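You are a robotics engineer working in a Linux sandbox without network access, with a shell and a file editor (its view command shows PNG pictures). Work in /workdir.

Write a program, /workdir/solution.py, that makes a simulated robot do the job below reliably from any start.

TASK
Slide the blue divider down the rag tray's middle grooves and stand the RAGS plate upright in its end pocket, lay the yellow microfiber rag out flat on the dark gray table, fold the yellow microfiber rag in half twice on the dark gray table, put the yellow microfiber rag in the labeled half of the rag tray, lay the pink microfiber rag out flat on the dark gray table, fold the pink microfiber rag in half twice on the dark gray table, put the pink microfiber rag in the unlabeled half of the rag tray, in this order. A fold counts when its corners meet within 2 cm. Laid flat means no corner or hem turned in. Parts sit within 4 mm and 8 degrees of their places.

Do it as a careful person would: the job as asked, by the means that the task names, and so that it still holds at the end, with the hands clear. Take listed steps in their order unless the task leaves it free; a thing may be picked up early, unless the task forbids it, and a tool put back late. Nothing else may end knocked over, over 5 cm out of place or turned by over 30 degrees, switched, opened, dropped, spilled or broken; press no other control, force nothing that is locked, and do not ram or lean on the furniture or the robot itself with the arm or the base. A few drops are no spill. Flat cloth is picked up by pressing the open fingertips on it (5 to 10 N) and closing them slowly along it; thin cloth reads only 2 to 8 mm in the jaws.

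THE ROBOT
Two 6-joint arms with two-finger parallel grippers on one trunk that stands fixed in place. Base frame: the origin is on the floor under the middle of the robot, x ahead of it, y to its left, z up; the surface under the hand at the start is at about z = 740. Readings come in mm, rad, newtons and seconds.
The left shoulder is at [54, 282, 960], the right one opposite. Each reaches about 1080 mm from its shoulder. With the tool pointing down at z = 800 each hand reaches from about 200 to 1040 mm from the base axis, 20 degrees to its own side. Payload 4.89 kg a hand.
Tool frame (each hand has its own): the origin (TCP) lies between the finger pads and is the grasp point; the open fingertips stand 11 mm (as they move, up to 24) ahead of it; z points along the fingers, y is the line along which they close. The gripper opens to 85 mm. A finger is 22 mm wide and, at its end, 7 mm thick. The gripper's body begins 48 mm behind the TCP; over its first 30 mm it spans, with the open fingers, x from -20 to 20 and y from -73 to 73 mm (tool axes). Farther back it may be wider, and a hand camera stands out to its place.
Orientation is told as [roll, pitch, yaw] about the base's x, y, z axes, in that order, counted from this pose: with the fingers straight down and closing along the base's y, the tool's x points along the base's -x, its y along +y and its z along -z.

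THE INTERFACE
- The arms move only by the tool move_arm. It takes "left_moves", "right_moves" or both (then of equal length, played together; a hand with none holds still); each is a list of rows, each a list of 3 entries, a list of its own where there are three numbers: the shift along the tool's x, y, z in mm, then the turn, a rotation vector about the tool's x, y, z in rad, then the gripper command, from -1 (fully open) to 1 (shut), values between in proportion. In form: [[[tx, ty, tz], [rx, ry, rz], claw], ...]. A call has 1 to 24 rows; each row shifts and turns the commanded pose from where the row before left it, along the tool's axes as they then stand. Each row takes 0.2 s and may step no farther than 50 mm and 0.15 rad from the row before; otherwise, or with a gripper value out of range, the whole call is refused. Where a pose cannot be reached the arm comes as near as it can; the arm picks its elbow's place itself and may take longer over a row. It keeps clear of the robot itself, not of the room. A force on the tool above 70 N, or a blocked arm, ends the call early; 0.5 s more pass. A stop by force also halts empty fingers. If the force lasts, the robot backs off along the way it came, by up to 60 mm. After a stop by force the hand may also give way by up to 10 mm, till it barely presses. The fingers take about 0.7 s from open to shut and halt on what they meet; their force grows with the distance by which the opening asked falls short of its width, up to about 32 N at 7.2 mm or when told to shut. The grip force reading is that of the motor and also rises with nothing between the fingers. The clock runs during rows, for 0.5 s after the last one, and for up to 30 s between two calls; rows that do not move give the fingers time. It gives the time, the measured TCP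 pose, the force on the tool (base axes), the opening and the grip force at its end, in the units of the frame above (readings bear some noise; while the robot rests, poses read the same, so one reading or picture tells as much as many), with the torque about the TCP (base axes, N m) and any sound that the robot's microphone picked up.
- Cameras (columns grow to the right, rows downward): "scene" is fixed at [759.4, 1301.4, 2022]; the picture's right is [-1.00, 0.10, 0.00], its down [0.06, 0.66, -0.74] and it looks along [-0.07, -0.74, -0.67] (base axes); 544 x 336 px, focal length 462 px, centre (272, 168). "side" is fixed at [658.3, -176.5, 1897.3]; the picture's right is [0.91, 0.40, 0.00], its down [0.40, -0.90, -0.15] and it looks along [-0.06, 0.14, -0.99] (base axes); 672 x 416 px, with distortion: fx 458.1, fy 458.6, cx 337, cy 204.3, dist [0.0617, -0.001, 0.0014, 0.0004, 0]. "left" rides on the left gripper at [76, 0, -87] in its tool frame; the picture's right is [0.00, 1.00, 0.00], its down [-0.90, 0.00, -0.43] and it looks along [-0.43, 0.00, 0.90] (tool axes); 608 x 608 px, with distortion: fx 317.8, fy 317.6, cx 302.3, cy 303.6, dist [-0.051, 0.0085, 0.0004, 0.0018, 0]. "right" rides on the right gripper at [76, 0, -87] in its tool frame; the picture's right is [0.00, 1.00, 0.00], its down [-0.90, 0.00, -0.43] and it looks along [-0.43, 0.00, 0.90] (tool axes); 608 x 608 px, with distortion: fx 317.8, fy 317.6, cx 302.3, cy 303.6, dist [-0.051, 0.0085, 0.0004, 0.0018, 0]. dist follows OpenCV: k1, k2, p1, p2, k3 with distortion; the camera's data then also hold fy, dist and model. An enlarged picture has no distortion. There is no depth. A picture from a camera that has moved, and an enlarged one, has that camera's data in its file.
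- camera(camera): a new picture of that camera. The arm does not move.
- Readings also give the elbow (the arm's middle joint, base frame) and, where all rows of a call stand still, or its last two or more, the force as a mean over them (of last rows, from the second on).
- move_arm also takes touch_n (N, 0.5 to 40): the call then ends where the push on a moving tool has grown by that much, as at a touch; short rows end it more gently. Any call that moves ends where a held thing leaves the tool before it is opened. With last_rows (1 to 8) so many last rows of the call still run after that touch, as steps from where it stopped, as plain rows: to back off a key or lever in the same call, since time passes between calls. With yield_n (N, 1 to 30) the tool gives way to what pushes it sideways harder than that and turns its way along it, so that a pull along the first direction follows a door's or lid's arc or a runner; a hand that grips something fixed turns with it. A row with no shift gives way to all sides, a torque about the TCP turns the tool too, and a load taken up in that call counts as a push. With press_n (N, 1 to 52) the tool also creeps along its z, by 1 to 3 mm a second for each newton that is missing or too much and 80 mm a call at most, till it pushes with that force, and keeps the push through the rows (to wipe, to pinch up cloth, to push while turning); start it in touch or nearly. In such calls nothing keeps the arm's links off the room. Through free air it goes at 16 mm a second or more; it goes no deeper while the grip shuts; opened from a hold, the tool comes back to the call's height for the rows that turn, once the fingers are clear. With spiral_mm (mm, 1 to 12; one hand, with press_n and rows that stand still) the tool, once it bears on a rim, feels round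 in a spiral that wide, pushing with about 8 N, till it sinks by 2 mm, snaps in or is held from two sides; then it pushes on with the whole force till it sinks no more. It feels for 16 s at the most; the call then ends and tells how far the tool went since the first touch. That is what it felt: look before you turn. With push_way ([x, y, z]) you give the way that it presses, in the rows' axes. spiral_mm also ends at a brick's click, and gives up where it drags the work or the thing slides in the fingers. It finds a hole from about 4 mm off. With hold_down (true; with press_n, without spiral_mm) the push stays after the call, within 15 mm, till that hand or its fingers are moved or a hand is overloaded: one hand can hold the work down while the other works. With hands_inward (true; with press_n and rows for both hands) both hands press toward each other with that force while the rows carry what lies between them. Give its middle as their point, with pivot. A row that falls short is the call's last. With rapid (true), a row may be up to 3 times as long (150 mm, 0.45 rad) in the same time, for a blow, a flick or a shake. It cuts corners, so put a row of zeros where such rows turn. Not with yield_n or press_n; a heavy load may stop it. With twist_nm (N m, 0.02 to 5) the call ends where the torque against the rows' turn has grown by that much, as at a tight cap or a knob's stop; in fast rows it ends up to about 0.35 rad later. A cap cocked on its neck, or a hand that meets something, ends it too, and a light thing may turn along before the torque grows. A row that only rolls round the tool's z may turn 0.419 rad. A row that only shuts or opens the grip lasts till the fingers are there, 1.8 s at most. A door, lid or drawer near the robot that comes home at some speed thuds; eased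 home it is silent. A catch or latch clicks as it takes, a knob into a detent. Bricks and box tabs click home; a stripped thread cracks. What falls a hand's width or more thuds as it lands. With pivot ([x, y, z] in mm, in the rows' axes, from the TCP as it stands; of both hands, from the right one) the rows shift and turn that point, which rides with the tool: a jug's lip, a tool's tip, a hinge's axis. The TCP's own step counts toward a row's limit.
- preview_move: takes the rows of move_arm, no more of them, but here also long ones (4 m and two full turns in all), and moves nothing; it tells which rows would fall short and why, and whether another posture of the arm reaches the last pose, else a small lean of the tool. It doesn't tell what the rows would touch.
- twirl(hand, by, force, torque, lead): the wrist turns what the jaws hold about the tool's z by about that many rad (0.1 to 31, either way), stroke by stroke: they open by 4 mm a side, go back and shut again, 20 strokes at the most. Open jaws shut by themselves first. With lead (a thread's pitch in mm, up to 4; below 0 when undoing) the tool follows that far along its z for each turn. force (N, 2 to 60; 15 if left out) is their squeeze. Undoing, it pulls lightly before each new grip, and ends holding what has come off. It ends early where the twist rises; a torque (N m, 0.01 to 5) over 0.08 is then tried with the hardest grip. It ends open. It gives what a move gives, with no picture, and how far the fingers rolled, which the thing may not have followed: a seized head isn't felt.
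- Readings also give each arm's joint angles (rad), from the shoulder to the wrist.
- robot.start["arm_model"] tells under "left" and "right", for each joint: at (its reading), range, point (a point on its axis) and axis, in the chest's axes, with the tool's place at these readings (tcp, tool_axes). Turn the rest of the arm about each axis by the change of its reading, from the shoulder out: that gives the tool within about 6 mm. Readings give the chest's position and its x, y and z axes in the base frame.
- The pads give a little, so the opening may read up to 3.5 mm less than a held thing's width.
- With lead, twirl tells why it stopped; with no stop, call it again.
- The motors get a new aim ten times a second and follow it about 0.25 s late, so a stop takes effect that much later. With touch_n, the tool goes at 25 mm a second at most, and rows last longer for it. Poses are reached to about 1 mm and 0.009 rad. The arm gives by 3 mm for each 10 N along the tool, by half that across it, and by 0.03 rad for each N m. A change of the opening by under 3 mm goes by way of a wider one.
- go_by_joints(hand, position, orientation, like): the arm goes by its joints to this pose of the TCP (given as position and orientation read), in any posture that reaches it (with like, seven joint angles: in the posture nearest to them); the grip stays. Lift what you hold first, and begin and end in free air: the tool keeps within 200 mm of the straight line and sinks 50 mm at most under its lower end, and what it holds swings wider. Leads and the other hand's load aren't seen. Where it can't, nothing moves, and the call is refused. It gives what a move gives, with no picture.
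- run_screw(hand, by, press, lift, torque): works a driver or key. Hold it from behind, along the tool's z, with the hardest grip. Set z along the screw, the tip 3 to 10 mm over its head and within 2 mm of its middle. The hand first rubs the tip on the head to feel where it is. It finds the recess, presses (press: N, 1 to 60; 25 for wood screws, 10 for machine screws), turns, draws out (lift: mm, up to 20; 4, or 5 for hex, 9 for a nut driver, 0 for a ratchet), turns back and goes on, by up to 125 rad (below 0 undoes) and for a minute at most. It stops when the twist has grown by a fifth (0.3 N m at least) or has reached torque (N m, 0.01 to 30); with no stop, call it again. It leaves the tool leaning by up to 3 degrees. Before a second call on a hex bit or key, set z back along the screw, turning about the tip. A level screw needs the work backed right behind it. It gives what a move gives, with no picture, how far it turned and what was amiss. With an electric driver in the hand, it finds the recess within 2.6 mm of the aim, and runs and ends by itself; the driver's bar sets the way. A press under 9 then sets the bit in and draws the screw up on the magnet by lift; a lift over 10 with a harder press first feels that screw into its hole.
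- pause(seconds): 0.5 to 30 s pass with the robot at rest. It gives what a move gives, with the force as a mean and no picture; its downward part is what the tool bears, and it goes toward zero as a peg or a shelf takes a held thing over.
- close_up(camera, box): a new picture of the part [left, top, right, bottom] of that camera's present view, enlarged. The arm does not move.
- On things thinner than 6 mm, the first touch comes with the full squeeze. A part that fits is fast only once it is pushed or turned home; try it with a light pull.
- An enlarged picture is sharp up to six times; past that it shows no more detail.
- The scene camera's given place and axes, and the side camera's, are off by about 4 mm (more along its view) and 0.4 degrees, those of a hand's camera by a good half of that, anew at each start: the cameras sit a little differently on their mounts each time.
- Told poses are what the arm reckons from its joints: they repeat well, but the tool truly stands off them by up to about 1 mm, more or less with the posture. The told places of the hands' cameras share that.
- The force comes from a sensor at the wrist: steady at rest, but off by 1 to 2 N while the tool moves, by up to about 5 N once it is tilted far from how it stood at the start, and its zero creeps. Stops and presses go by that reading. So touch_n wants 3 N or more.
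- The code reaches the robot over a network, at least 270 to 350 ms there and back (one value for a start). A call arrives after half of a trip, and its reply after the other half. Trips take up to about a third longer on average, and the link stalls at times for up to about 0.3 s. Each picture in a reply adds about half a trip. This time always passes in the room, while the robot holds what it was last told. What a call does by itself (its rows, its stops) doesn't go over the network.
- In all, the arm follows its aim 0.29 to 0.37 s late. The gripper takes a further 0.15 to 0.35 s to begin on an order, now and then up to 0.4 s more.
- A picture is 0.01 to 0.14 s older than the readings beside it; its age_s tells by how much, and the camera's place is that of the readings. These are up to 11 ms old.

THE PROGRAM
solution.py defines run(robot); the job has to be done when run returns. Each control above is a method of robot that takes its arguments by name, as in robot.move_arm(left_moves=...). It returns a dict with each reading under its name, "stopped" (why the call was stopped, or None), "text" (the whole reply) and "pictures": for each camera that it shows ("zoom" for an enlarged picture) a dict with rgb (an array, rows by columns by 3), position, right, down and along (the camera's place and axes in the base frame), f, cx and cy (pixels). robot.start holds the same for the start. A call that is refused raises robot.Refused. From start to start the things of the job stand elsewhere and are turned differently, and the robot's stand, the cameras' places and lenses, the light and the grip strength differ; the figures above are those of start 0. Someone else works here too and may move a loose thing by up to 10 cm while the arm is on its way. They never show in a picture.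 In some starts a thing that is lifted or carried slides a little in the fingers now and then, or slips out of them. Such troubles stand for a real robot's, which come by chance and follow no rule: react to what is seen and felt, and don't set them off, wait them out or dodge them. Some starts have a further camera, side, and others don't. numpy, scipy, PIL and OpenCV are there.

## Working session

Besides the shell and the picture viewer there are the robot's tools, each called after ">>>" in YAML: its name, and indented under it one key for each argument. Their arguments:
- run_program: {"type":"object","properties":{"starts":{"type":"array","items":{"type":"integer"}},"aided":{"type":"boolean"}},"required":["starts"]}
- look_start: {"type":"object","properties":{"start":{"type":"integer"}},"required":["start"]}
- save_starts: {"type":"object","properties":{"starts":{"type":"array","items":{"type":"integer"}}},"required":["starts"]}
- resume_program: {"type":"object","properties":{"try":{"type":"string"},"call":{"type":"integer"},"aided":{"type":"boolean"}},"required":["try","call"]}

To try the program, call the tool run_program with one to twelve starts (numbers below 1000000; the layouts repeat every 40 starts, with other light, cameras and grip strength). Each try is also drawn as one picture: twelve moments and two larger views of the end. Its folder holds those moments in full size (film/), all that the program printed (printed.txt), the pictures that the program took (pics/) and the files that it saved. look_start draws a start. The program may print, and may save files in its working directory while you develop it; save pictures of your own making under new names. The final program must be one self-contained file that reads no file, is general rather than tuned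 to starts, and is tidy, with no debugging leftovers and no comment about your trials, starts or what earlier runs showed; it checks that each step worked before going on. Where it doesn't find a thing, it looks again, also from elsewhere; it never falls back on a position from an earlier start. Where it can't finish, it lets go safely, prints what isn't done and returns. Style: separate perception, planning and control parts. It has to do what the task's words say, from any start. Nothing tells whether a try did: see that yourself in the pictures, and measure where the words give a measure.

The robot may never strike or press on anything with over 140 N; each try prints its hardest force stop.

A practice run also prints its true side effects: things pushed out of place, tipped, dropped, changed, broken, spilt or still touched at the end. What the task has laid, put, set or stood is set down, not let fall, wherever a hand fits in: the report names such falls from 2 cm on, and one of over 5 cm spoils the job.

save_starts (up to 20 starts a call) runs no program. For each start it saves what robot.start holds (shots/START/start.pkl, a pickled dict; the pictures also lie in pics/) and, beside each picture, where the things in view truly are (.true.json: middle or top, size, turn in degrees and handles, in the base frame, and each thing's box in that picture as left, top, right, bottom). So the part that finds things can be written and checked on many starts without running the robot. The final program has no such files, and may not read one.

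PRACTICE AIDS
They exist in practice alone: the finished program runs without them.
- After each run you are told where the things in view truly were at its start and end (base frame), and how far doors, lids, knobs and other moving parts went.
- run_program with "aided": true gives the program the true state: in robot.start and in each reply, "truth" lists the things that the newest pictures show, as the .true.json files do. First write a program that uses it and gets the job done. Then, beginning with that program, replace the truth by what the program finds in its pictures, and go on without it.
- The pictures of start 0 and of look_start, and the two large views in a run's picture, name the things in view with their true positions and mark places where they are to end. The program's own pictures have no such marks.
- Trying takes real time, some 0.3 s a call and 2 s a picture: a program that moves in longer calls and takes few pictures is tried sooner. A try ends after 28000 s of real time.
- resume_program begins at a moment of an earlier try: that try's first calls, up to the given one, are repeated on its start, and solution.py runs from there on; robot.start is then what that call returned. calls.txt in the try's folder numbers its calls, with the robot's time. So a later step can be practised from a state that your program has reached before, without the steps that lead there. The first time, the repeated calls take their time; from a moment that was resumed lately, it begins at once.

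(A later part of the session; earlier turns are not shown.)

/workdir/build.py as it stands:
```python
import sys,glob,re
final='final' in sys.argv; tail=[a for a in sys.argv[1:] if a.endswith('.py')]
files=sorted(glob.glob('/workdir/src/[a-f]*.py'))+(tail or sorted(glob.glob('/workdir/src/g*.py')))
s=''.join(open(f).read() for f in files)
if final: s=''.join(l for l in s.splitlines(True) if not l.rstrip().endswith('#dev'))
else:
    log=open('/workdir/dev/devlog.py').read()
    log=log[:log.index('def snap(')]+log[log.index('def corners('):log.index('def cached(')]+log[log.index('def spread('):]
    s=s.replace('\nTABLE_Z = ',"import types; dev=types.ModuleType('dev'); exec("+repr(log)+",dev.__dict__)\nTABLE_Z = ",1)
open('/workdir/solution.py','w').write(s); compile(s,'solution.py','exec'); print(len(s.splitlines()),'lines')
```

```bash
cd /workdir && cat src/f1_cloth_ctl.py
```

```text
# ---------------------------------------------------------------- control: cloth

class ClothWork:
    """The hands' work on one rag.

    `layers` is how it was last seen to lie (0: anyhow), `way` is where its end or corner faces that is to be taken
    next, and `loose` is the hand on whose side the corners of that end lie open."""

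    def __init__(self, arms, scene, colour):
        self.arms, self.scene, self.colour = arms, scene, colour
        self.middle = box_middle(scene.find_rag(colour))
        self.layers, self.way, self.loose = 0, -AHEAD, None

    def view(self):
        """Looks at the rag from right above, wherever it has got to."""
        for _ in range(3):
            over = self.middle
            self.arms.go({"left": viewpoint("left", at_height(over + [5, 0], TABLE_Z), 305)})
            wide = self.arms.look("left")
            outline = rag_outline(wide, self.colour, over, 400, 2.0)
            self.middle = box_middle(self.scene.find_rag(self.colour) if outline is None else outline)
            if outline is not None and norm(self.middle - over) < 75:
                break
        else:
            raise Trouble(f"the {self.colour} rag can't be seen from above")
        margin = outline + 22 * unit(outline - self.middle)
        view = RagView(self.arms.look("left", wide.box_round(at_height(margin, TABLE_Z))), self.colour, self.middle)
        dev.keep(dev.caller() + '_' + self.colour[0].upper(), self.colour)  #dev
        return view

    def holds(self, hands):
        return all(self.arms.width(h) > 0.8 for h in hands)

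    def check_hold(self, hands):
        if not self.holds(hands):
            raise Trouble("the fingers hold nothing")

    def slide(self, start, goal, swing, line, pivot=None):
        """Shifts and turns the rag with open fingertips pressed on it. Wide turns are made well within the table."""
        if pivot is None:
            pivot = self.scene.spot if abs(swing) > 0.35 else start
        path = upright_slide("left", (start, pivot, goal), swing, line)
        if path is None:
            raise Trouble("the rag is out of reach")
        self.arms.rub({"left": path})
        self.middle = goal + turned(self.middle - start, swing)

    def park(self, _attempt):
        """Slides the rag to the back of the table, unless it leaves room to work on the other where it is."""
        table = self.scene.table
        for _ in range(2):
            view = self.view()
            outline = view.outline - view.centroid
            if view.outline[:, 0].min() > table.front + 350:
                return
            swing = min(np.linspace(-1.2, 1.2, 9), key=lambda a: max(np.ptp(turned(outline, a)[:, 0]), 215) + 10 * abs(a))
            goal = np.array([table.back - 15 - turned(outline, swing)[:, 0].max(),
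                             max(view.centroid[1], self.scene.holder.outline[:, 1].max() + 150)])
            self.slide(view.centroid, goal, swing, LEFT, view.centroid)

    def to_edge(self, view, locate, target):
        """Moves the rag till the end that is to be taken next juts out over the table's edge, round the target.

        locate(view, way) tells the way in which that end truly faces, and its corners. The last stretch is a pull at
        that end, which keeps the cloth smooth. Returns the last view."""
        for _ in range(6):
            way, ends = locate(view, self.way)
            middle, swing = ends.mean(0), wrap(np.pi - heading(way))
            wide = norm(ends[0] - ends[-1]) > 200
            dev.note('to_edge', (ends - target).ravel(), round(swing, 2))  #dev
            aligned = abs(swing) < 0.2 and abs(middle[1] - target[1]) < 25 and middle[0] > target[0] - 6
            if aligned and (ends[:, 0].max() if wide else middle[0]) < target[0] + 6:
                return view
            draw = aligned and wide and plan_draw(
                {h: (end + EDGE_OFFSET * [1, -SIDE[h]], [target[0], end[1]] + EDGE_OFFSET * [1, -SIDE[h]], 0.0)
                 for h, end in zip(HANDS, ends[::-1])}, self.scene.blocks)
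            if draw:
                self.arms.rub(draw, 80)
            elif aligned:
                start = middle - way * 70
                self.slide(start, start + AHEAD * (target[0] - middle[0]), swing / 2, across(way))
            else:
                goal = target + AHEAD * STAGE + turned(view.centroid - middle, swing)
                self.slide(view.centroid, goal, swing, across(way) if wide else way)
            self.way = -AHEAD
            view = self.view()
        raise Trouble("the rag does not come to the table's edge")

    def side_to_edge(self, view, target):
        """Slides the side that is to be taken next out over the table's edge. Returns its corners and the far ones."""
        lengths = side_lengths(view.frame(self.way))[[0, 2], None]

        def locate(seen, way):
            frame = seen.frame(way)
            ways = unit(frame[[0, 3]] - frame[[1, 2]])
            return unit(ways.sum(0)), frame[[1, 2]] + ways * lengths

        view = self.to_edge(view, locate, target)
        return locate(view, -AHEAD)[1], view.frame()[[1, 2]]

    def plan(self, grips, then):
        clamps = plan_clamps(grips, self.scene.blocks, then)
        if clamps is None:
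            raise Trouble("the rag's end is out of reach")
        dev.note('clamps', *[np.round([*c.tips, *c[1:]], 2).tolist() for c in clamps.values()])  #dev
        return clamps

    def clamp(self, clamps, layers, still=()):
        """Shuts the fingers on the cloth at the table's edge. If a hand gets none, all come away open again."""
        paths = each(clamps, lambda c: c.path(layers))
        self.arms.go(each(paths, lambda p: p[0]), still)
        if not self.arms.move(each(paths, lambda p: p[1:]), speed=150) and self.holds(clamps):
            return True
        self.arms.move(each(paths, lambda p: p[5::-1]), speed=150)
        return False

    def clamp_in_turn(self, clamps):
        """With both fingertips on the rag, clamps it so that one hand always keeps it from sliding off the table.

        If a hand gets no cloth, the other takes the rag back onto the table and lets go."""
        arms = self.arms
        pin = arms.aim("right")
        arms.move({"right": [pin.but(rows=2)]}, press_n=6, hold_down=True)
        arms.rise(["left"], 50)
        if not self.clamp({"left": clamps["left"]}, 1, still=["right"]):
            inward = unit(self.scene.spot - pin.point[:2])
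            arms.move({"right": [pin.but(point=pin.point + at_height(inward * 110, 0))]}, 50, press_n=5)
            arms.rise(["right"], 70)
            return False
        arms.rise(["right"], 50)
        if not self.clamp({"right": clamps["right"]}, 1, still=["left"]):
            arms.go({}, still=["left"])
            clamp = clamps["left"]
            arms.move({"left": [clamp.pose(clamp.tips + AHEAD * 80, 110, clamp.slant / 2),
                                *clamp.turn_over(clamp.tips + AHEAD * 250, 0)]}, speed=150)
            return False
        return True

    def stretch(self):
        """Draws the hands apart till the hanging rag is taut. Returns each hand's y, eased off a little."""
        arms, y = self.arms, self.scene.spot[1]
        arms.move({h: [pose.but(point=pose.point + [0, y + SIDE[h] * 150 - pose.tips[1], 0], rows=12)]
                   for h, pose in arms.aims().items()}, touch_n=4)
        dev.note('span', round(arms.pose("left").tips[1] - arms.pose("right").tips[1]))  #dev
        return {h: arms.pose(h).tips[1] - SIDE[h] * 4 for h in HANDS}

    def spread(self, draw, corners, overhang, inset):
        """Draws two corners out over the table's edge, clamps them, lets the rag hang and draws it onto the table."""
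        arms, front = self.arms, self.scene.table.front
        grips = {h: (np.array([front + 3, y - SIDE[h] * inset]), overhang + 3) for h, y in corners.items()}
        clamps = self.plan(grips, lambda hand, clamp: spread_paths(hand, clamp, front, clamp.tips[1]))
        arms.drag(draw, 100)
        if not self.clamp_in_turn(clamps):
            return
        arms.must({h: spread_paths(h, c, front, c.tips[1] - SIDE[h] * 8)[0] for h, c in clamps.items()})
        paths = {h: spread_paths(h, clamps[h], front, y) for h, y in self.stretch().items()}
        arms.must(each(paths, lambda p: p[1]), speed=180)
        arms.move(each(paths, lambda p: p[2]), speed=150)

    def brush(self, view):
        """Turns back the corner of which most is missing. False if no hand gets there."""
        frame = view.frame()
        missing = view.missing(frame)
        corner = frame[np.argmax(missing)]
        plan = plan_brush(corner, unit(frame.mean(0) - corner), 2 * missing.max() + 28, self.scene.blocks)
        if plan:
            hand, path = plan
            self.arms.go({hand: path[0]})
            self.arms.must({hand: path[1:]}, speed=80)
        return plan is not None

    def lay_flat(self, attempt):
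        """Turns the rag's best side to the robot, draws it straight and spreads the rag from it, till it is flat.

        Near corners that curl up would end on the outside of the folded rag: one more spread turns them over."""
        scene, front, y = self.scene, self.scene.table.front, self.scene.spot[1]
        brushes = draws = spreads = due = 0
        for step in range(24):
            view = self.view()
            if view.is_flat() and spreads >= due:
                dev.flat(self)  #dev
                if due or max(self.corner_rises(view).values(), default=0) < 9:
                    self.layers, self.way, self.loose = 1, -AHEAD, None
                    return view
                brushes, due = 0, spreads + 1
            if view.outline[:, 0].min() < front:
                start = np.maximum(view.centroid, [front + 60, -np.inf])
                self.slide(start, start + AHEAD * (front + 50 - view.outline[:, 0].min()), 0.0, LEFT)
                continue
            if attempt and not step:
                self.slide(view.centroid, scene.spot, 0.3, LEFT)
                continue
            if brushes and view.is_square() and self.brush(view):
                brushes -= 1
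                continue
            doubled = spreads and view.area < 0.6 * RAG_SIDE ** 2
            overhang, inset = (11.0, 13.0) if doubled else (OVERHANG, GRIP_INSET)
            side = best_side(view, -AHEAD, 0.8 if step and draws < 2 else 0.3)
            swing, middle = wrap(np.pi - heading(side.outward)), side.first.point + side.chord / 2
            straight = side.bulge < 25 and side.belly < 14 and norm(side.chord) > 255
            ready = (straight or draws >= 2) and abs(swing) < 0.35 and norm(middle - [front + 45, y]) < 100
            moves = (straightening(side, front - overhang, y, EDGE_OFFSET) if ready
                     else straightening(side, front + 20 + side.belly / 2, y, CORNER_OFFSET))
            paths = abs(swing) < 0.7 and plan_draw(moves, scene.blocks)
            dev.note('draw', round(side.trust, 2), len(side.points), side.chord, round(side.bulge), round(side.belly), round(swing, 2), ready, bool(paths), doubled)  #dev
            if not paths:
                start = view.centroid + 0.35 * (side.points[len(side.points) // 2] - view.centroid)
                self.slide(start, scene.spot + [40, 0], swing, unit(side.chord))
                draws = 0
                continue
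            self.middle, draws = np.array([front + 160, y]), draws + 1
            if ready:
                self.spread(paths, {h: goal[1] + SIDE[h] * EDGE_OFFSET[1] for h, (_, goal, _) in moves.items()}, overhang, inset)
                brushes, draws, spreads = 2, 0, spreads + 1
            else:
                self.arms.rub(paths, 100)
        raise Trouble("the rag does not come to lie flat")

    def free_corner(self, hand, expected):
        """The corner of the rag's free end on this hand's side, as its camera sees it while the rag is doubled back."""
        view = RagView(self.arms.look(hand), self.colour, expected + [25, -SIDE[hand] * 20], (55, 90))
        dev.keep('free_' + self.colour[0].upper(), self.colour)  #dev
        return view.frame()[0 if hand == "right" else 3]

    def fold(self, view, attempt):
        """Folds the end that is to be taken next onto the other end. Returns the view after it."""
        arms, front, layers = self.arms, self.scene.table.front, self.layers
        near, far = self.side_to_edge(view, np.array([front - FOLD_OVERHANG - 3 * attempt, self.scene.fold_y[layers]]))
        insets = fold_insets(self.loose)
        clamps = self.plan(fold_grips(near, far, front, insets), lambda hand, clamp: fold_paths(clamp, front, layers))
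        if not self.clamp(clamps, layers):
            raise Trouble("the fingers miss the rag's end")
        self.layers = 0
        paths = each(clamps, lambda c: fold_paths(c, front, layers))
        arms.must(each(paths, lambda p: p[0]))
        arms.must(each(paths, lambda p: p[1]), speed=160)
        self.check_hold(clamps)
        corners = {h: self.free_corner(h, free_end(c, front) + LEFT * SIDE[h] * insets[h]) for h, c in clamps.items()}
        dev.result('free', *[corners[h] - free_end(c, front) - LEFT * SIDE[h] * insets[h] for h, c in clamps.items()])  #dev
        ends = fold_ends(clamps, corners, self.loose)
        paths = {h: fold_paths(c, front, layers, ends[h]) for h, c in clamps.items()}
        arms.must(each(paths, lambda p: p[2]), speed=100)
        arms.move(each(paths, lambda p: p[3]), speed=150)
        self.middle = (corners["left"] + corners["right"]) / 2 + AHEAD * RAG_SIDE / 4
        view = self.view()
        dev.folded(self, layers)  #dev
        if not view.is_folded(2 * layers):
            raise Trouble("the rag's corners don't meet")
        self.layers = 2 * layers
        if layers == 1:
            self.choose_end(view)
        else:
            self.way = unit(LEFT * SIDE[self.loose] - AHEAD)
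        return view

    def corner_rises(self, view):
        """How far the rag's near corners stand up. Each hand looks across the rag at the one on the other side."""
        frame, rises = view.frame(), {}
        for hand, corner, far in (("left", frame[0], frame[1]), ("right", frame[3], frame[2])):
            along = unit(far - corner)
            outward = -SIDE[hand] * across(along)
            pose = slanting_view(hand, at_height(corner + along * 35, TABLE_Z), outward)
            if followable(hand, [pose], self.scene.blocks):
                rises[hand] = corner_rise(self.arms.look_from(hand, pose), self.colour, corner, along, outward)
                dev.keep('rise_' + self.colour[0].upper(), self.colour)  #dev
        dev.result('rise', *[round(float(r), 1) for r in rises.values()])  #dev
        return rises

    def choose_end(self, view):
        """Of the rag folded once, takes the end whose corners lie flatter: they come out on top."""
        rises = self.corner_rises(view)
        self.loose = min(HANDS, key=lambda hand: rises.get(hand, 5.0))
        self.way = -LEFT * SIDE[self.loose]

    def stow(self, view, labeled, attempt):
        """Takes the folded rag by its loose corners and lays it in this half of the tray."""
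        arms, scene, front = self.arms, self.scene, self.scene.table.front

        def diagonal(seen, way):
            near, _, far, _ = seen.frame(turned(way, -np.pi / 4))
            return far, near - far

        length = norm(diagonal(view, self.way)[1])

        def locate(seen, way):
            far, along = diagonal(seen, way)
            return unit(along), (far + unit(along) * length)[None]

        view = self.to_edge(view, locate, np.array([front - 31 - 3 * attempt, min(scene.spot[1], 100)]))
        way, (corner,) = locate(view, -AHEAD)
        bite = (front + 3 - corner[0]) / -way[0]
        clamp = self.plan({"right": (corner + AHEAD * bite, bite)}, lambda hand, c: [hoist_path(c, length)])["right"]
        if not self.clamp({"right": clamp}, 4):
            raise Trouble("the fingers miss the rag's corner")
        self.layers = 0
        arms.must({"right": hoist_path(clamp, length)}, speed=150)
        arms.loaded.add("right")
        lay, leave = plan_stowing(clamp, scene.find_tray(), scene.half_middle(labeled), length)
        dev.keep('hanging')  #dev
        arms.go({"right": lay[0]})
        self.check_hold(["right"])
        arms.must({"right": lay[1:]}, speed=100)
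        arms.loaded.clear()
        arms.move({"right": leave})

    def check_stowed(self, labeled):
        arms, tray, middle = self.arms, self.scene.tray, self.scene.half_middle(labeled)
        picture = arms.look_from("right", overhead("right", at_height(middle, TABLE_Z), 240, crosswise(tray)))
        view = RagView(picture, self.colour, middle, 200)
        reach = abs(turned(view.outline - middle, -tray.angle)).max()
        dev.keep('tray_' + self.colour[0].upper(), self.colour); dev.stowed(self, reach, turned(view.centroid - middle, -tray.angle))  #dev
        if reach > 102 or not view.is_folded(4, 18):
            raise Trouble("the rag doesn't lie folded in its half of the tray")

    def set_down(self):
        """Lays on the table what cloth the hands may still hold."""
        arms, (x, y) = self.arms, self.scene.spot
        arms.loaded.clear()
        held = {h: pose for h, pose in arms.aims().items() if pose.opening < 1 and self.holds([h])}
        if held:
            y -= np.mean([pose.tips[1] for pose in held.values()])
            paths = {h: [held_at(h, xy, height, pose.yaw) for xy, height in (
                (pose.tips[:2], 310), ([x - 60, pose.tips[1] + y], 310), ([x + 60, pose.tips[1] + y], 15))]
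                for h, pose in held.items()}
            for _ in range(2):
                if not arms.move(paths, speed=150):
                    break
            arms.move({h: [arms.aim(h).but(opening=30, rows=3)] for h in held})
            arms.rise(held, 80)

    def put_away(self, labeled):
        """Flattens, folds and stows the rag. After trouble it goes on from the way in which the rag then lies."""
        def go_on(attempt):
            try:
                view = self.view() if self.layers > 1 else None
                if view is None or not view.is_folded(self.layers):
                    view = self.lay_flat(attempt)
                while self.layers < 4:
                    view = self.fold(view, attempt % 3)
                self.stow(view, labeled, attempt % 3)
            finally:
                self.set_down()

        retried(go_on, 4)
        self.check_stowed(labeled)
```

```bash
cd /workdir && cat src/d0_part_plan.py src/d3_fallen_plan.py; cat dev/devlog.py | head -150
```

```text
# ---------------------------------------------------------------- planning: looking, sliding and the flat parts

WIDE_VIEWS = [{h: Pose(np.array([x, SIDE[h] * y, 1180.0]), 0.0, AHEAD * 0.2) for h in HANDS}
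              for x, y in ((560, 300), (620, 380), (500, 240))]


def held_at(hand, xy, height, yaw, lean=UPRIGHT, opening=0.0, rows=1):
    return reaching(hand, lambda more: tips_at(xy, height, yaw, lean + more, opening, rows))


def viewpoint(hand, target, distance, yaw=0.0):
    """The open hand that points at the target from this far, as upright as its reach allows."""
    return reaching(hand, lambda lean: Pose(target - Pose(None, yaw, lean).axes[:, 2] * distance, yaw, lean))


def overhead(hand, point, distance, yaw):
    """The viewpoint, at about this yaw, that has the camera over the point."""
    poses = [viewpoint(hand, point + at_height(direction(yaw + slew) * CAMERA_AHEAD, 0), distance, yaw + slew)
             for slew in (0, 0.35, -0.35)]
    return next((pose for pose in poses if within_reach(hand, pose)), poses[0])


def slanting_view(hand, point, way):
    """The open hand that looks at the point along this level way, at a low angle."""
    def pose(more):
        lean = more - way * 0.7
        return Pose(point - Pose(None, heading(way), lean).axes[:, 2] * 150, heading(way), lean)

    return reaching(hand, pose)


def crosswise(block):
    """The yaw across the block at which the camera is on the robot's side."""
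    return min(wrap(block.angle + np.array([0.5, -0.5]) * np.pi), key=abs)


def lookouts(table):
    """Hands and viewpoints from which all of the table is seen."""
    for x, y in ((260, -330), (340, -30), (260, 330), (400, -400), (400, 330), (160, 30)):
        hand = "left" if y > 0 else "right"
        yield hand, viewpoint(hand, at_height([table.front + x, y], TABLE_Z), 400)


def standing_at(hand, xy, yaw, opening, splay=0.0):
    """Open fingertips that stand level just over the table; the wrist leans only across their closing line."""
    sideways = direction(yaw)
    lean = reaching(hand, lambda more: tips_at(xy, 70, yaw, sideways * splay + more, opening), sideways).lean
    return tips_at(xy, 6, yaw, lean, opening)


def both_ways(way):
    """The two yaws at which the fingers close along this way, the smaller first."""
    return sorted(wrap(closing_along(way) + np.array([0, np.pi])), key=abs)


def slide_path(hand, places, swing, line):
    """Open fingertips, set down along this line, shift a thing to the second place, turn it and shift it on."""
    start, pivot, goal = places
    stops = ([(xy, 0) for xy in np.linspace(start, pivot, 3)]
             + [(pivot, twist) for twist in np.linspace(0, swing, 2 + int(abs(swing) / 0.4))[1:]] + [(goal, swing)])
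    paths = [[standing_at(hand, xy, yaw + twist, 84) for xy, twist in stops] for yaw in both_ways(line)]
    return min((path for path in paths if followable(hand, path)), default=None,
               key=lambda path: abs(path[0].yaw + path[-1].yaw))


def upright_slide(hand, places, swing, line):
    """Of the slides with the fingertips more or less along this line, one that leans little; or None."""
    paths = [(abs(slew) / 4, slide_path(hand, places, swing, turned(line, slew))) for slew in (0, 0.8, -0.8, 1.6)]
    costs = [(cost + max(norm(pose.lean) for pose in path), path) for cost, path in paths if path]
    return min(costs, key=lambda option: option[0])[1] if costs else None


def shift_path(block, goal):
    """Open fingertips, set on the holder between its parts or on the tray's floor, take it to the goal."""
    if block.size is HOLDER_SIZE:
        spots, height, lines = [[0, 6, 0]], HOLDER_SIZE[2], [0]
    else:
        spots, height, lines = [[96, 0, 0], [-96, 0, 0]], 3, [0, np.pi / 2]
    spot = min(spots, key=lambda spot: norm(block.world(spot) - ARM_BASE["right"]))
    start, end = block.world(spot)[:2], goal.world(spot)[:2]
    for line in lines:
        path = slide_path("right", (start, end, end), wrap(goal.angle - block.angle), direction(block.angle + line))
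        if path:
            return [pose.raised(height) for pose in path]
    raise Trouble("it is too far away to be drawn nearer")


def grip_pose(part, block, flip=0.0):
    """The upright hand that holds the part by the middle of its top edge."""
    return Pose(at_height(block.middle, TABLE_Z + block.size[2] - part.grip + tip_reach(part.thickness)),
                block.angle + flip, UPRIGHT, 0.0)


def corner_first(seat):
    """The plate goes into its pocket by one corner and is righted against that end, so that the other can't catch.

    Returns the poses over the pocket and with the corner in it, and the path that rights the plate."""
    way = seat.axes[:2, 0] * np.sign(seat.axes[:2, 0] @ (ARM_BASE["right"] - seat.point)[:2])
    corner = at_height(way * PLATE.length / 2, PLATE.grip - PART_HEIGHT - tip_reach(PLATE.thickness))

    def pose(inward, up, tilt, rows=1):
        lean = way * tilt
        shift = at_height(-way * inward, up) + corner - turn(at_height(across(lean), 0)) @ corner
        return seat.but(point=seat.point + shift, lean=lean, rows=rows)

    return pose(4, 53, 0.28), pose(4, 12, 0.28), [pose(-1.2, 12, 0.13, 4), pose(-0.5, 12, 0, 4)]


def feeling_path(caught):
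    """A part that has caught on its groove's edge bears on it lightly and feels from side to side for the gap."""
    return [caught.but(point=caught.point + caught.axes @ [0, aside, 1.3], rows=3) for aside in (0, 1.8, -1.8, 1.2, 0)]


def reach_shift(pose, block, others, table):
    """The least shift of the block over free table that brings the pose, which goes with it, well within reach."""
    if posture("right", pose).spare_reach > 15:
        return None
    nearer = unit(ARM_BASE["right"][:2] - pose.point[:2])
    for distance, slew in itertools.product(range(10, 200, 10), (0, 0.4, -0.4, 0.8, -0.8, 1.1, -1.1)):
        shift = turned(nearer, slew) * distance
        outline = block.shifted(shift).outline
        swept = hull(np.vstack([block.outline, outline]))
        if (posture("right", pose.but(point=pose.point + at_height(shift, 0))).spare_reach > 25
                and (abs(outline - table.middle) < table.half).all()
                and all(gap_between(swept, other.outline) > 4 for other in others)):
            return shift
    raise Trouble("there is no room to draw it nearer")


def plan_flips(part, standing, goal):
    """Whether the hand is turned round where it takes the part and where it puts it. The plate's front ends outward."""
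    options = []
    for flips in itertools.product((0.0, np.pi), repeat=2):
        poses = [unwound("right", grip_pose(part, block, flip)) for block, flip in zip((standing, goal), flips)]
        if all(within_reach("right", pose) for pose in poses):
            travel = abs(poses[0].yaw - poses[1].yaw) + 0.3 * abs(poses[0].yaw)
            options.append((part is PLATE and flips[0] != flips[1], travel, flips))
    if not options:
        raise Trouble(f"the hand doesn't reach the {part.name} upright")
    return min(options)[-1]


# ---------------------------------------------------------------- planning: a part that has fallen

JUT = 21.0


def tray_walls(tray):
    length, width, height = tray.size
    walls = [([0, side * (width - 4) / 2], length, 4) for side in (1, -1)] + [([-190, 0], 4, width), ([196, 0], 16, width)]
    return [Block(tray.world([*at, 0])[:2], tray.angle, np.array([*size, height])) for at, *size in walls]


def facing_views(part, slab):
    """Viewpoints from which the slab's face is seen well."""
    if slab.axes[2, 2] < 0.6:
        return [aloft("right", slanting_view("right", slab.middle, -unit(slab.axes[2, :2])), 890)]
    views = ([viewpoint("right", slab.middle, 60 + 0.8 * part.length, yaw + slew) for slew in (0, 0.4, -0.4)]
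             for yaw in both_ways(slab.axes[0]))
    return [max(poses, key=lambda pose: within_reach("right", pose)) for poses in views]


def top_first(slab, holder):
    """The divider's long edges look alike. Its top is the higher one, or, toppled, the one farther from the holder."""
    return slab if slab.axes[1] @ at_height(0.3 * unit(slab.middle[:2] - holder.middle), 1) > 0 else slab.moved(0, UP * np.pi)


def righting_path(part, slab, along, yaw):
    """Open fingers go over the top edge of a part that leans, and raise it about its foot till it stands."""
    tilt, way = np.arccos(slab.axes[1, 2]), unit(slab.axes[1, :2])
    foot = slab.world([along, -PART_HEIGHT / 2]) - slab.axes[2] * part.thickness / 2

    def pose(angle, slack, rows):
        top = PART_HEIGHT * direction(np.pi / 2 - angle)
        tip = top * np.interp(angle, [0, 1], [1 - part.grip / PART_HEIGHT, 0.68])
        opening = top[0] - tip[0] + part.thickness / np.cos(angle) + slack
        return tips_at(foot[:2] + way * (top[0] + tip[0]) / 2, foot[2] - TABLE_Z + tip[1], yaw, UPRIGHT, opening, rows)

    first = pose(tilt, 20, 8)
    return [aloft("right", first.raised(45), TABLE_Z), first, *(pose(angle, 4, 3) for angle in np.linspace(tilt, 0, 5))]


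def plan_righting(part, slab, blocks):
    """The righting path nearest to the part's middle for which the hand has room; None if the part lies too flat."""
    if slab.axes[1, 2] < 0.5:
        return None
    paths = (righting_path(part, slab, share * (part.length - 70), yaw)
             for share in (0, 0.3, -0.3, 0.45, -0.45, 0.6, -0.6) for yaw in both_ways(across(direction(slab.angle))))
    return next((path for path in paths if followable("right", path, blocks)), None)


class Pinch(NamedTuple):
    """A grip on a lying part's long edges, this far along it and this way round."""
    along: float
    flip: float

    def pose(self, slab, depth, opening=72.0, rows=1):
        """The hand with its fingertips this far beyond the slab's face."""
        axes = slab.axes.T @ turn(UP * self.flip) @ TOOL_DOWN
        point = slab.world([self.along, 0]) + axes[:, 2] * (depth - tip_reach(opening))
        return Pose(point, *yaw_and_lean(axes), opening, rows)

    def is_free(self, slab, blocks):
        return slab.axes[2, 2] > 0.85 and followable("right", [self.pose(slab, depth) for depth in (-60, -3)], blocks)


def plan_pinch(part, slab, blocks):
    """The pinch nearest to the part's middle for which the hand has room; or None."""
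    pinches = [Pinch(share * (part.length - 70), flip) for share in (0, 0.2, -0.2, 0.4, -0.4) for flip in (0.0, np.pi)]
    return min((pinch for pinch in pinches if pinch.is_free(slab, blocks)), default=None,
               key=lambda pinch: abs(pinch.along) + abs(pinch.pose(slab, 0).yaw))


def plan_freeing(part, slab, blocks, table):
    """The path of a fingertip that drags the part by the least that lets it lie flat with room to be pinched."""
    start, height = slab.middle[:2], slab.middle[2] - TABLE_Z + 8 + 12 * norm(slab.axes[2, :2])
    for distance, angle in itertools.product(range(30, 260, 20), np.arange(12) * np.pi / 6):
        goal = Slab.level(start + direction(angle) * distance, 6, slab.angle)
        outline = goal.corners(part)[:, :2]
        if ((abs(outline - table.middle) < table.half).all()
                and all(gap_between(outline, block.outline) > 8 for block in blocks) and plan_pinch(part, goal, blocks)):
            further = goal.middle[:2] + direction(angle) * 12
            for yaw in both_ways(across(direction(angle))):
                path = [held_at("right", xy, height, yaw) for xy in np.linspace(start, further, 5)]
                if followable("right", path, blocks):
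                    return path
    raise Trouble(f"there is no room to take hold of the fallen {part.name}")


def edge_grip(part, front, y, slant, yaw):
    """The fingers squeeze a part's top edge, which juts out over the table's, and tip the part up between them."""
    clamp, rise = Clamp(np.array([front, y]), JUT, yaw, 0.0, slant, slant), np.pi / 2 - slant

    def pose(angle):
        x, height = [PART_HEIGHT - JUT, 0] + PART_HEIGHT * direction(np.pi - angle) + JUT * direction(-rise)
        gap = (part.thickness + JUT * np.sin(rise - angle)) / np.cos(rise - angle)
        return clamp.pose(clamp.tips + AHEAD * x, height, slant, gap).but(opening=0.0, rows=3)

    first = pose(0)
    return [first.but(point=first.point - first.axes[:, 2] * 70, opening=48.0), first.but(opening=48.0, rows=4),
            first.but(opening=30.0, rows=2), *(pose(angle) for angle in np.linspace(0, rise, 5))]


def plan_edge_grip(part, pinch, front, blocks, rags):
    """Where on the table's front edge the part is laid, clear of all else, and the path that grips it there."""
    for slant, y in itertools.product((0.8, 0.75, 0.65), sorted(np.arange(-300, 260, 20), key=abs)):
        room = rectangle(np.array([front + 15, y]), 0, 80, part.length + 30)
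        slab = Slab.level([front + PART_HEIGHT / 2 - JUT, y], part.thickness, np.pi / 2)
        if all(gap_between(room, other) > 0 for other in [*rags, *(b.outline for b in blocks)]) and pinch.is_free(slab, blocks):
            for yaw in (np.pi / 2, -np.pi / 2):
                path = edge_grip(part, front, y, slant, yaw)
                if followable("right", path, blocks):
                    return slab, path
    raise Trouble(f"there is no room at the table's edge to take the {part.name} anew")
import os,re,time,pickle,cv2,sys,numpy as np
n=int((re.findall(r'start(\d+)',os.getcwd()) or [0])[0]); live='runs/' in os.getcwd()
var=n//40; opt={}; seen={}; truth={}; _f=[None]; count=[0]; robot=None
np.set_printoptions(precision=1,suppress=True,linewidth=200)
def note(*a):
    if _f[0] is None: _f[0]=open('log.txt','a') if 'runs' in os.getcwd() else sys.stdout
    print(*a,file=_f[0],flush=True)
def moved(arms,paths,rows,why,options):
    r=arms.reading; f=sys._getframe(2)
    while f.f_code.co_name in('move','must','go','rise'): f=f.f_back
    ex=[l for l in r['text'].split('\n') if not re.match(r'(left_|right_|chest|clock|left joints|right joints|stops so far|hardest press)',l)]
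    note(f"[{r['clock']:.1f} #{robot.calls}] {f.f_code.co_name}:{f.f_lineno} n={rows}",*options,*[f"{h[0]} {np.round(r[h+'_position']).astype(int).tolist()} F{r[h+'_ft_force']} w{r[h+'_gripper_width']}" for h in paths],*[e[:170] for e in ex])
class Spy:
    def __init__(s,r):
        global robot
        s.r=r; s.start=r.start; s.Refused=r.Refused; s.calls=0; robot=s; truth.update({t['name']:t for t in r.start.get('truth',[])})
    def __getattr__(s,k):
        def call(**kw):
            s.calls+=1; out=getattr(s.r,k)(**kw); truth.update({t['name']:t for t in out.get('truth',[])})
            if out.get('pictures'): s.pic=list(out['pictures'].values())[0]
            return out
        return call
def keep(name,colour=None):
    if not live: return
    count[0]+=1; nm=f'{count[0]:02d}_{name}'
    pickle.dump((robot.pic,dict(truth)),open(nm+'.pkl','wb')); cv2.imwrite(nm+'.jpg',robot.pic['rgb'][...,::-1])
    t=truth.get(f'{colour} microfiber rag')
    if t:
        oc=seen[name]=np.array(t['own_corners']); d=np.linalg.norm(oc[:,None]-oc[None],axis=-1)
        note('TOP',n,nm,t['lies_open'],int(t['top_z']),str(oc.astype(int).tolist()).replace(' ',''),'sides',[int(d[i,i-1]) for i in range(4)],'max',int(d.max()))
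    else: note('TOP',n,nm)
def snap(arms,name,colour='yellow',hands=('left','right')):
    p=np.mean([arms.pose(h).point for h in hands],0); P=arms.look.__func__.__globals__['Picture']
    sc=P((robot.start if 'scene' in robot.start.get('pictures',{}) else scene_start())['pictures']['scene']); arms.look('scene',sc.box_round([p+d for d in([0,0,30],[0,0,-170],[120,0,0],[-120,0,0],[0,140,-80],[0,-140,-80])])); keep(name,colour)
def layout(): return {t['name']:t for t in pickle.load(open(f'/workdir/shots/{n%40}/truth.pkl','rb'))}
def ticket(name='/workdir/tmp/ticket'):
    import fcntl
    with open(name,'r+') as f:
        fcntl.flock(f,fcntl.LOCK_EX); k=int(f.read() or 0); f.seek(0); f.write(str(k+1)); f.truncate()
    return k
def scene_start(): return pickle.load(open(f'/workdir/shots/{n%40}/start.pkl','rb'))
def corners(colour='yellow'): return np.array(truth[f'{colour} microfiber rag']['own_corners'])
def result(*a):
    if live:
        with open('../../tmp/results.txt','a') as f: print(os.path.basename(os.getcwd()),*a,file=f)

def cached(run,name):
    import glob
    return pickle.load(open(glob.glob(f'/workdir/runs/{run}/*_{name}.pkl')[0],'rb'))
def spread(c): return int(np.linalg.norm(c[:,None]-c[None],axis=-1).max())
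def rel(c): return str((c-c.mean(0)).round().astype(int).tolist()).replace(' ','')

def caller(): return sys._getframe(2).f_code.co_name.replace('_','')[:10]

def pairs(c):
    c=c.astype(float); d=lambda i,j:np.linalg.norm((c[i]-c[j])[:2]); i=min((1,2,3),key=lambda j:d(0,j)); out=[]
    for a,b in sorted([(0,i),tuple(k for k in (1,2,3) if k!=i)],key=lambda p:c[p[0],1]):
        a,b=(a,b) if c[a,2]>c[b,2] else (b,a); out.append((c[a]-c[b]).astype(int).tolist())
    return str(out).replace(' ','')
def stack(c):
    c=c[np.argsort(c[:,2])]; return str((c[1:]-c[0]).astype(int).tolist()).replace(' ','')+f' xy{spread(c[:,:2])}/{spread(c)}'
def has(W): return f'{W.colour} microfiber rag' in truth
def flat(W): result(W.colour[0].upper(),'flat',(corners(W.colour)[:,2]-740).astype(int) if has(W) else '',int(W.arms.reading['clock']))
def folded(W,layers):
    if has(W): result(f'F{layers}',(pairs if layers==1 else stack)(corners(W.colour)),W.loose or '')
def stowed(W,reach,off): result('TRAY',stack(corners(W.colour)).split()[-1] if has(W) else '',int(reach),off.round())
def laid(W): result('laid',stack(corners(W.colour)).split()[-1] if has(W) else '')
def mishap(W): pass
def in_hand(arms,part):
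    t=truth.get('label plate' if part.name=='plate' else 'tray divider'); p=arms.pose('right')
    return t and ((np.array(t['centre'])-p.point)@p.axes).round(1)
```

```bash
cd /workdir && cp -r src tmp/src_052 && python3 build.py && python3 dev/lint.py; : > tmp/results.txt
```

```text
2362 lines
undefined {}
unused ['pixel']
attrs set()
```

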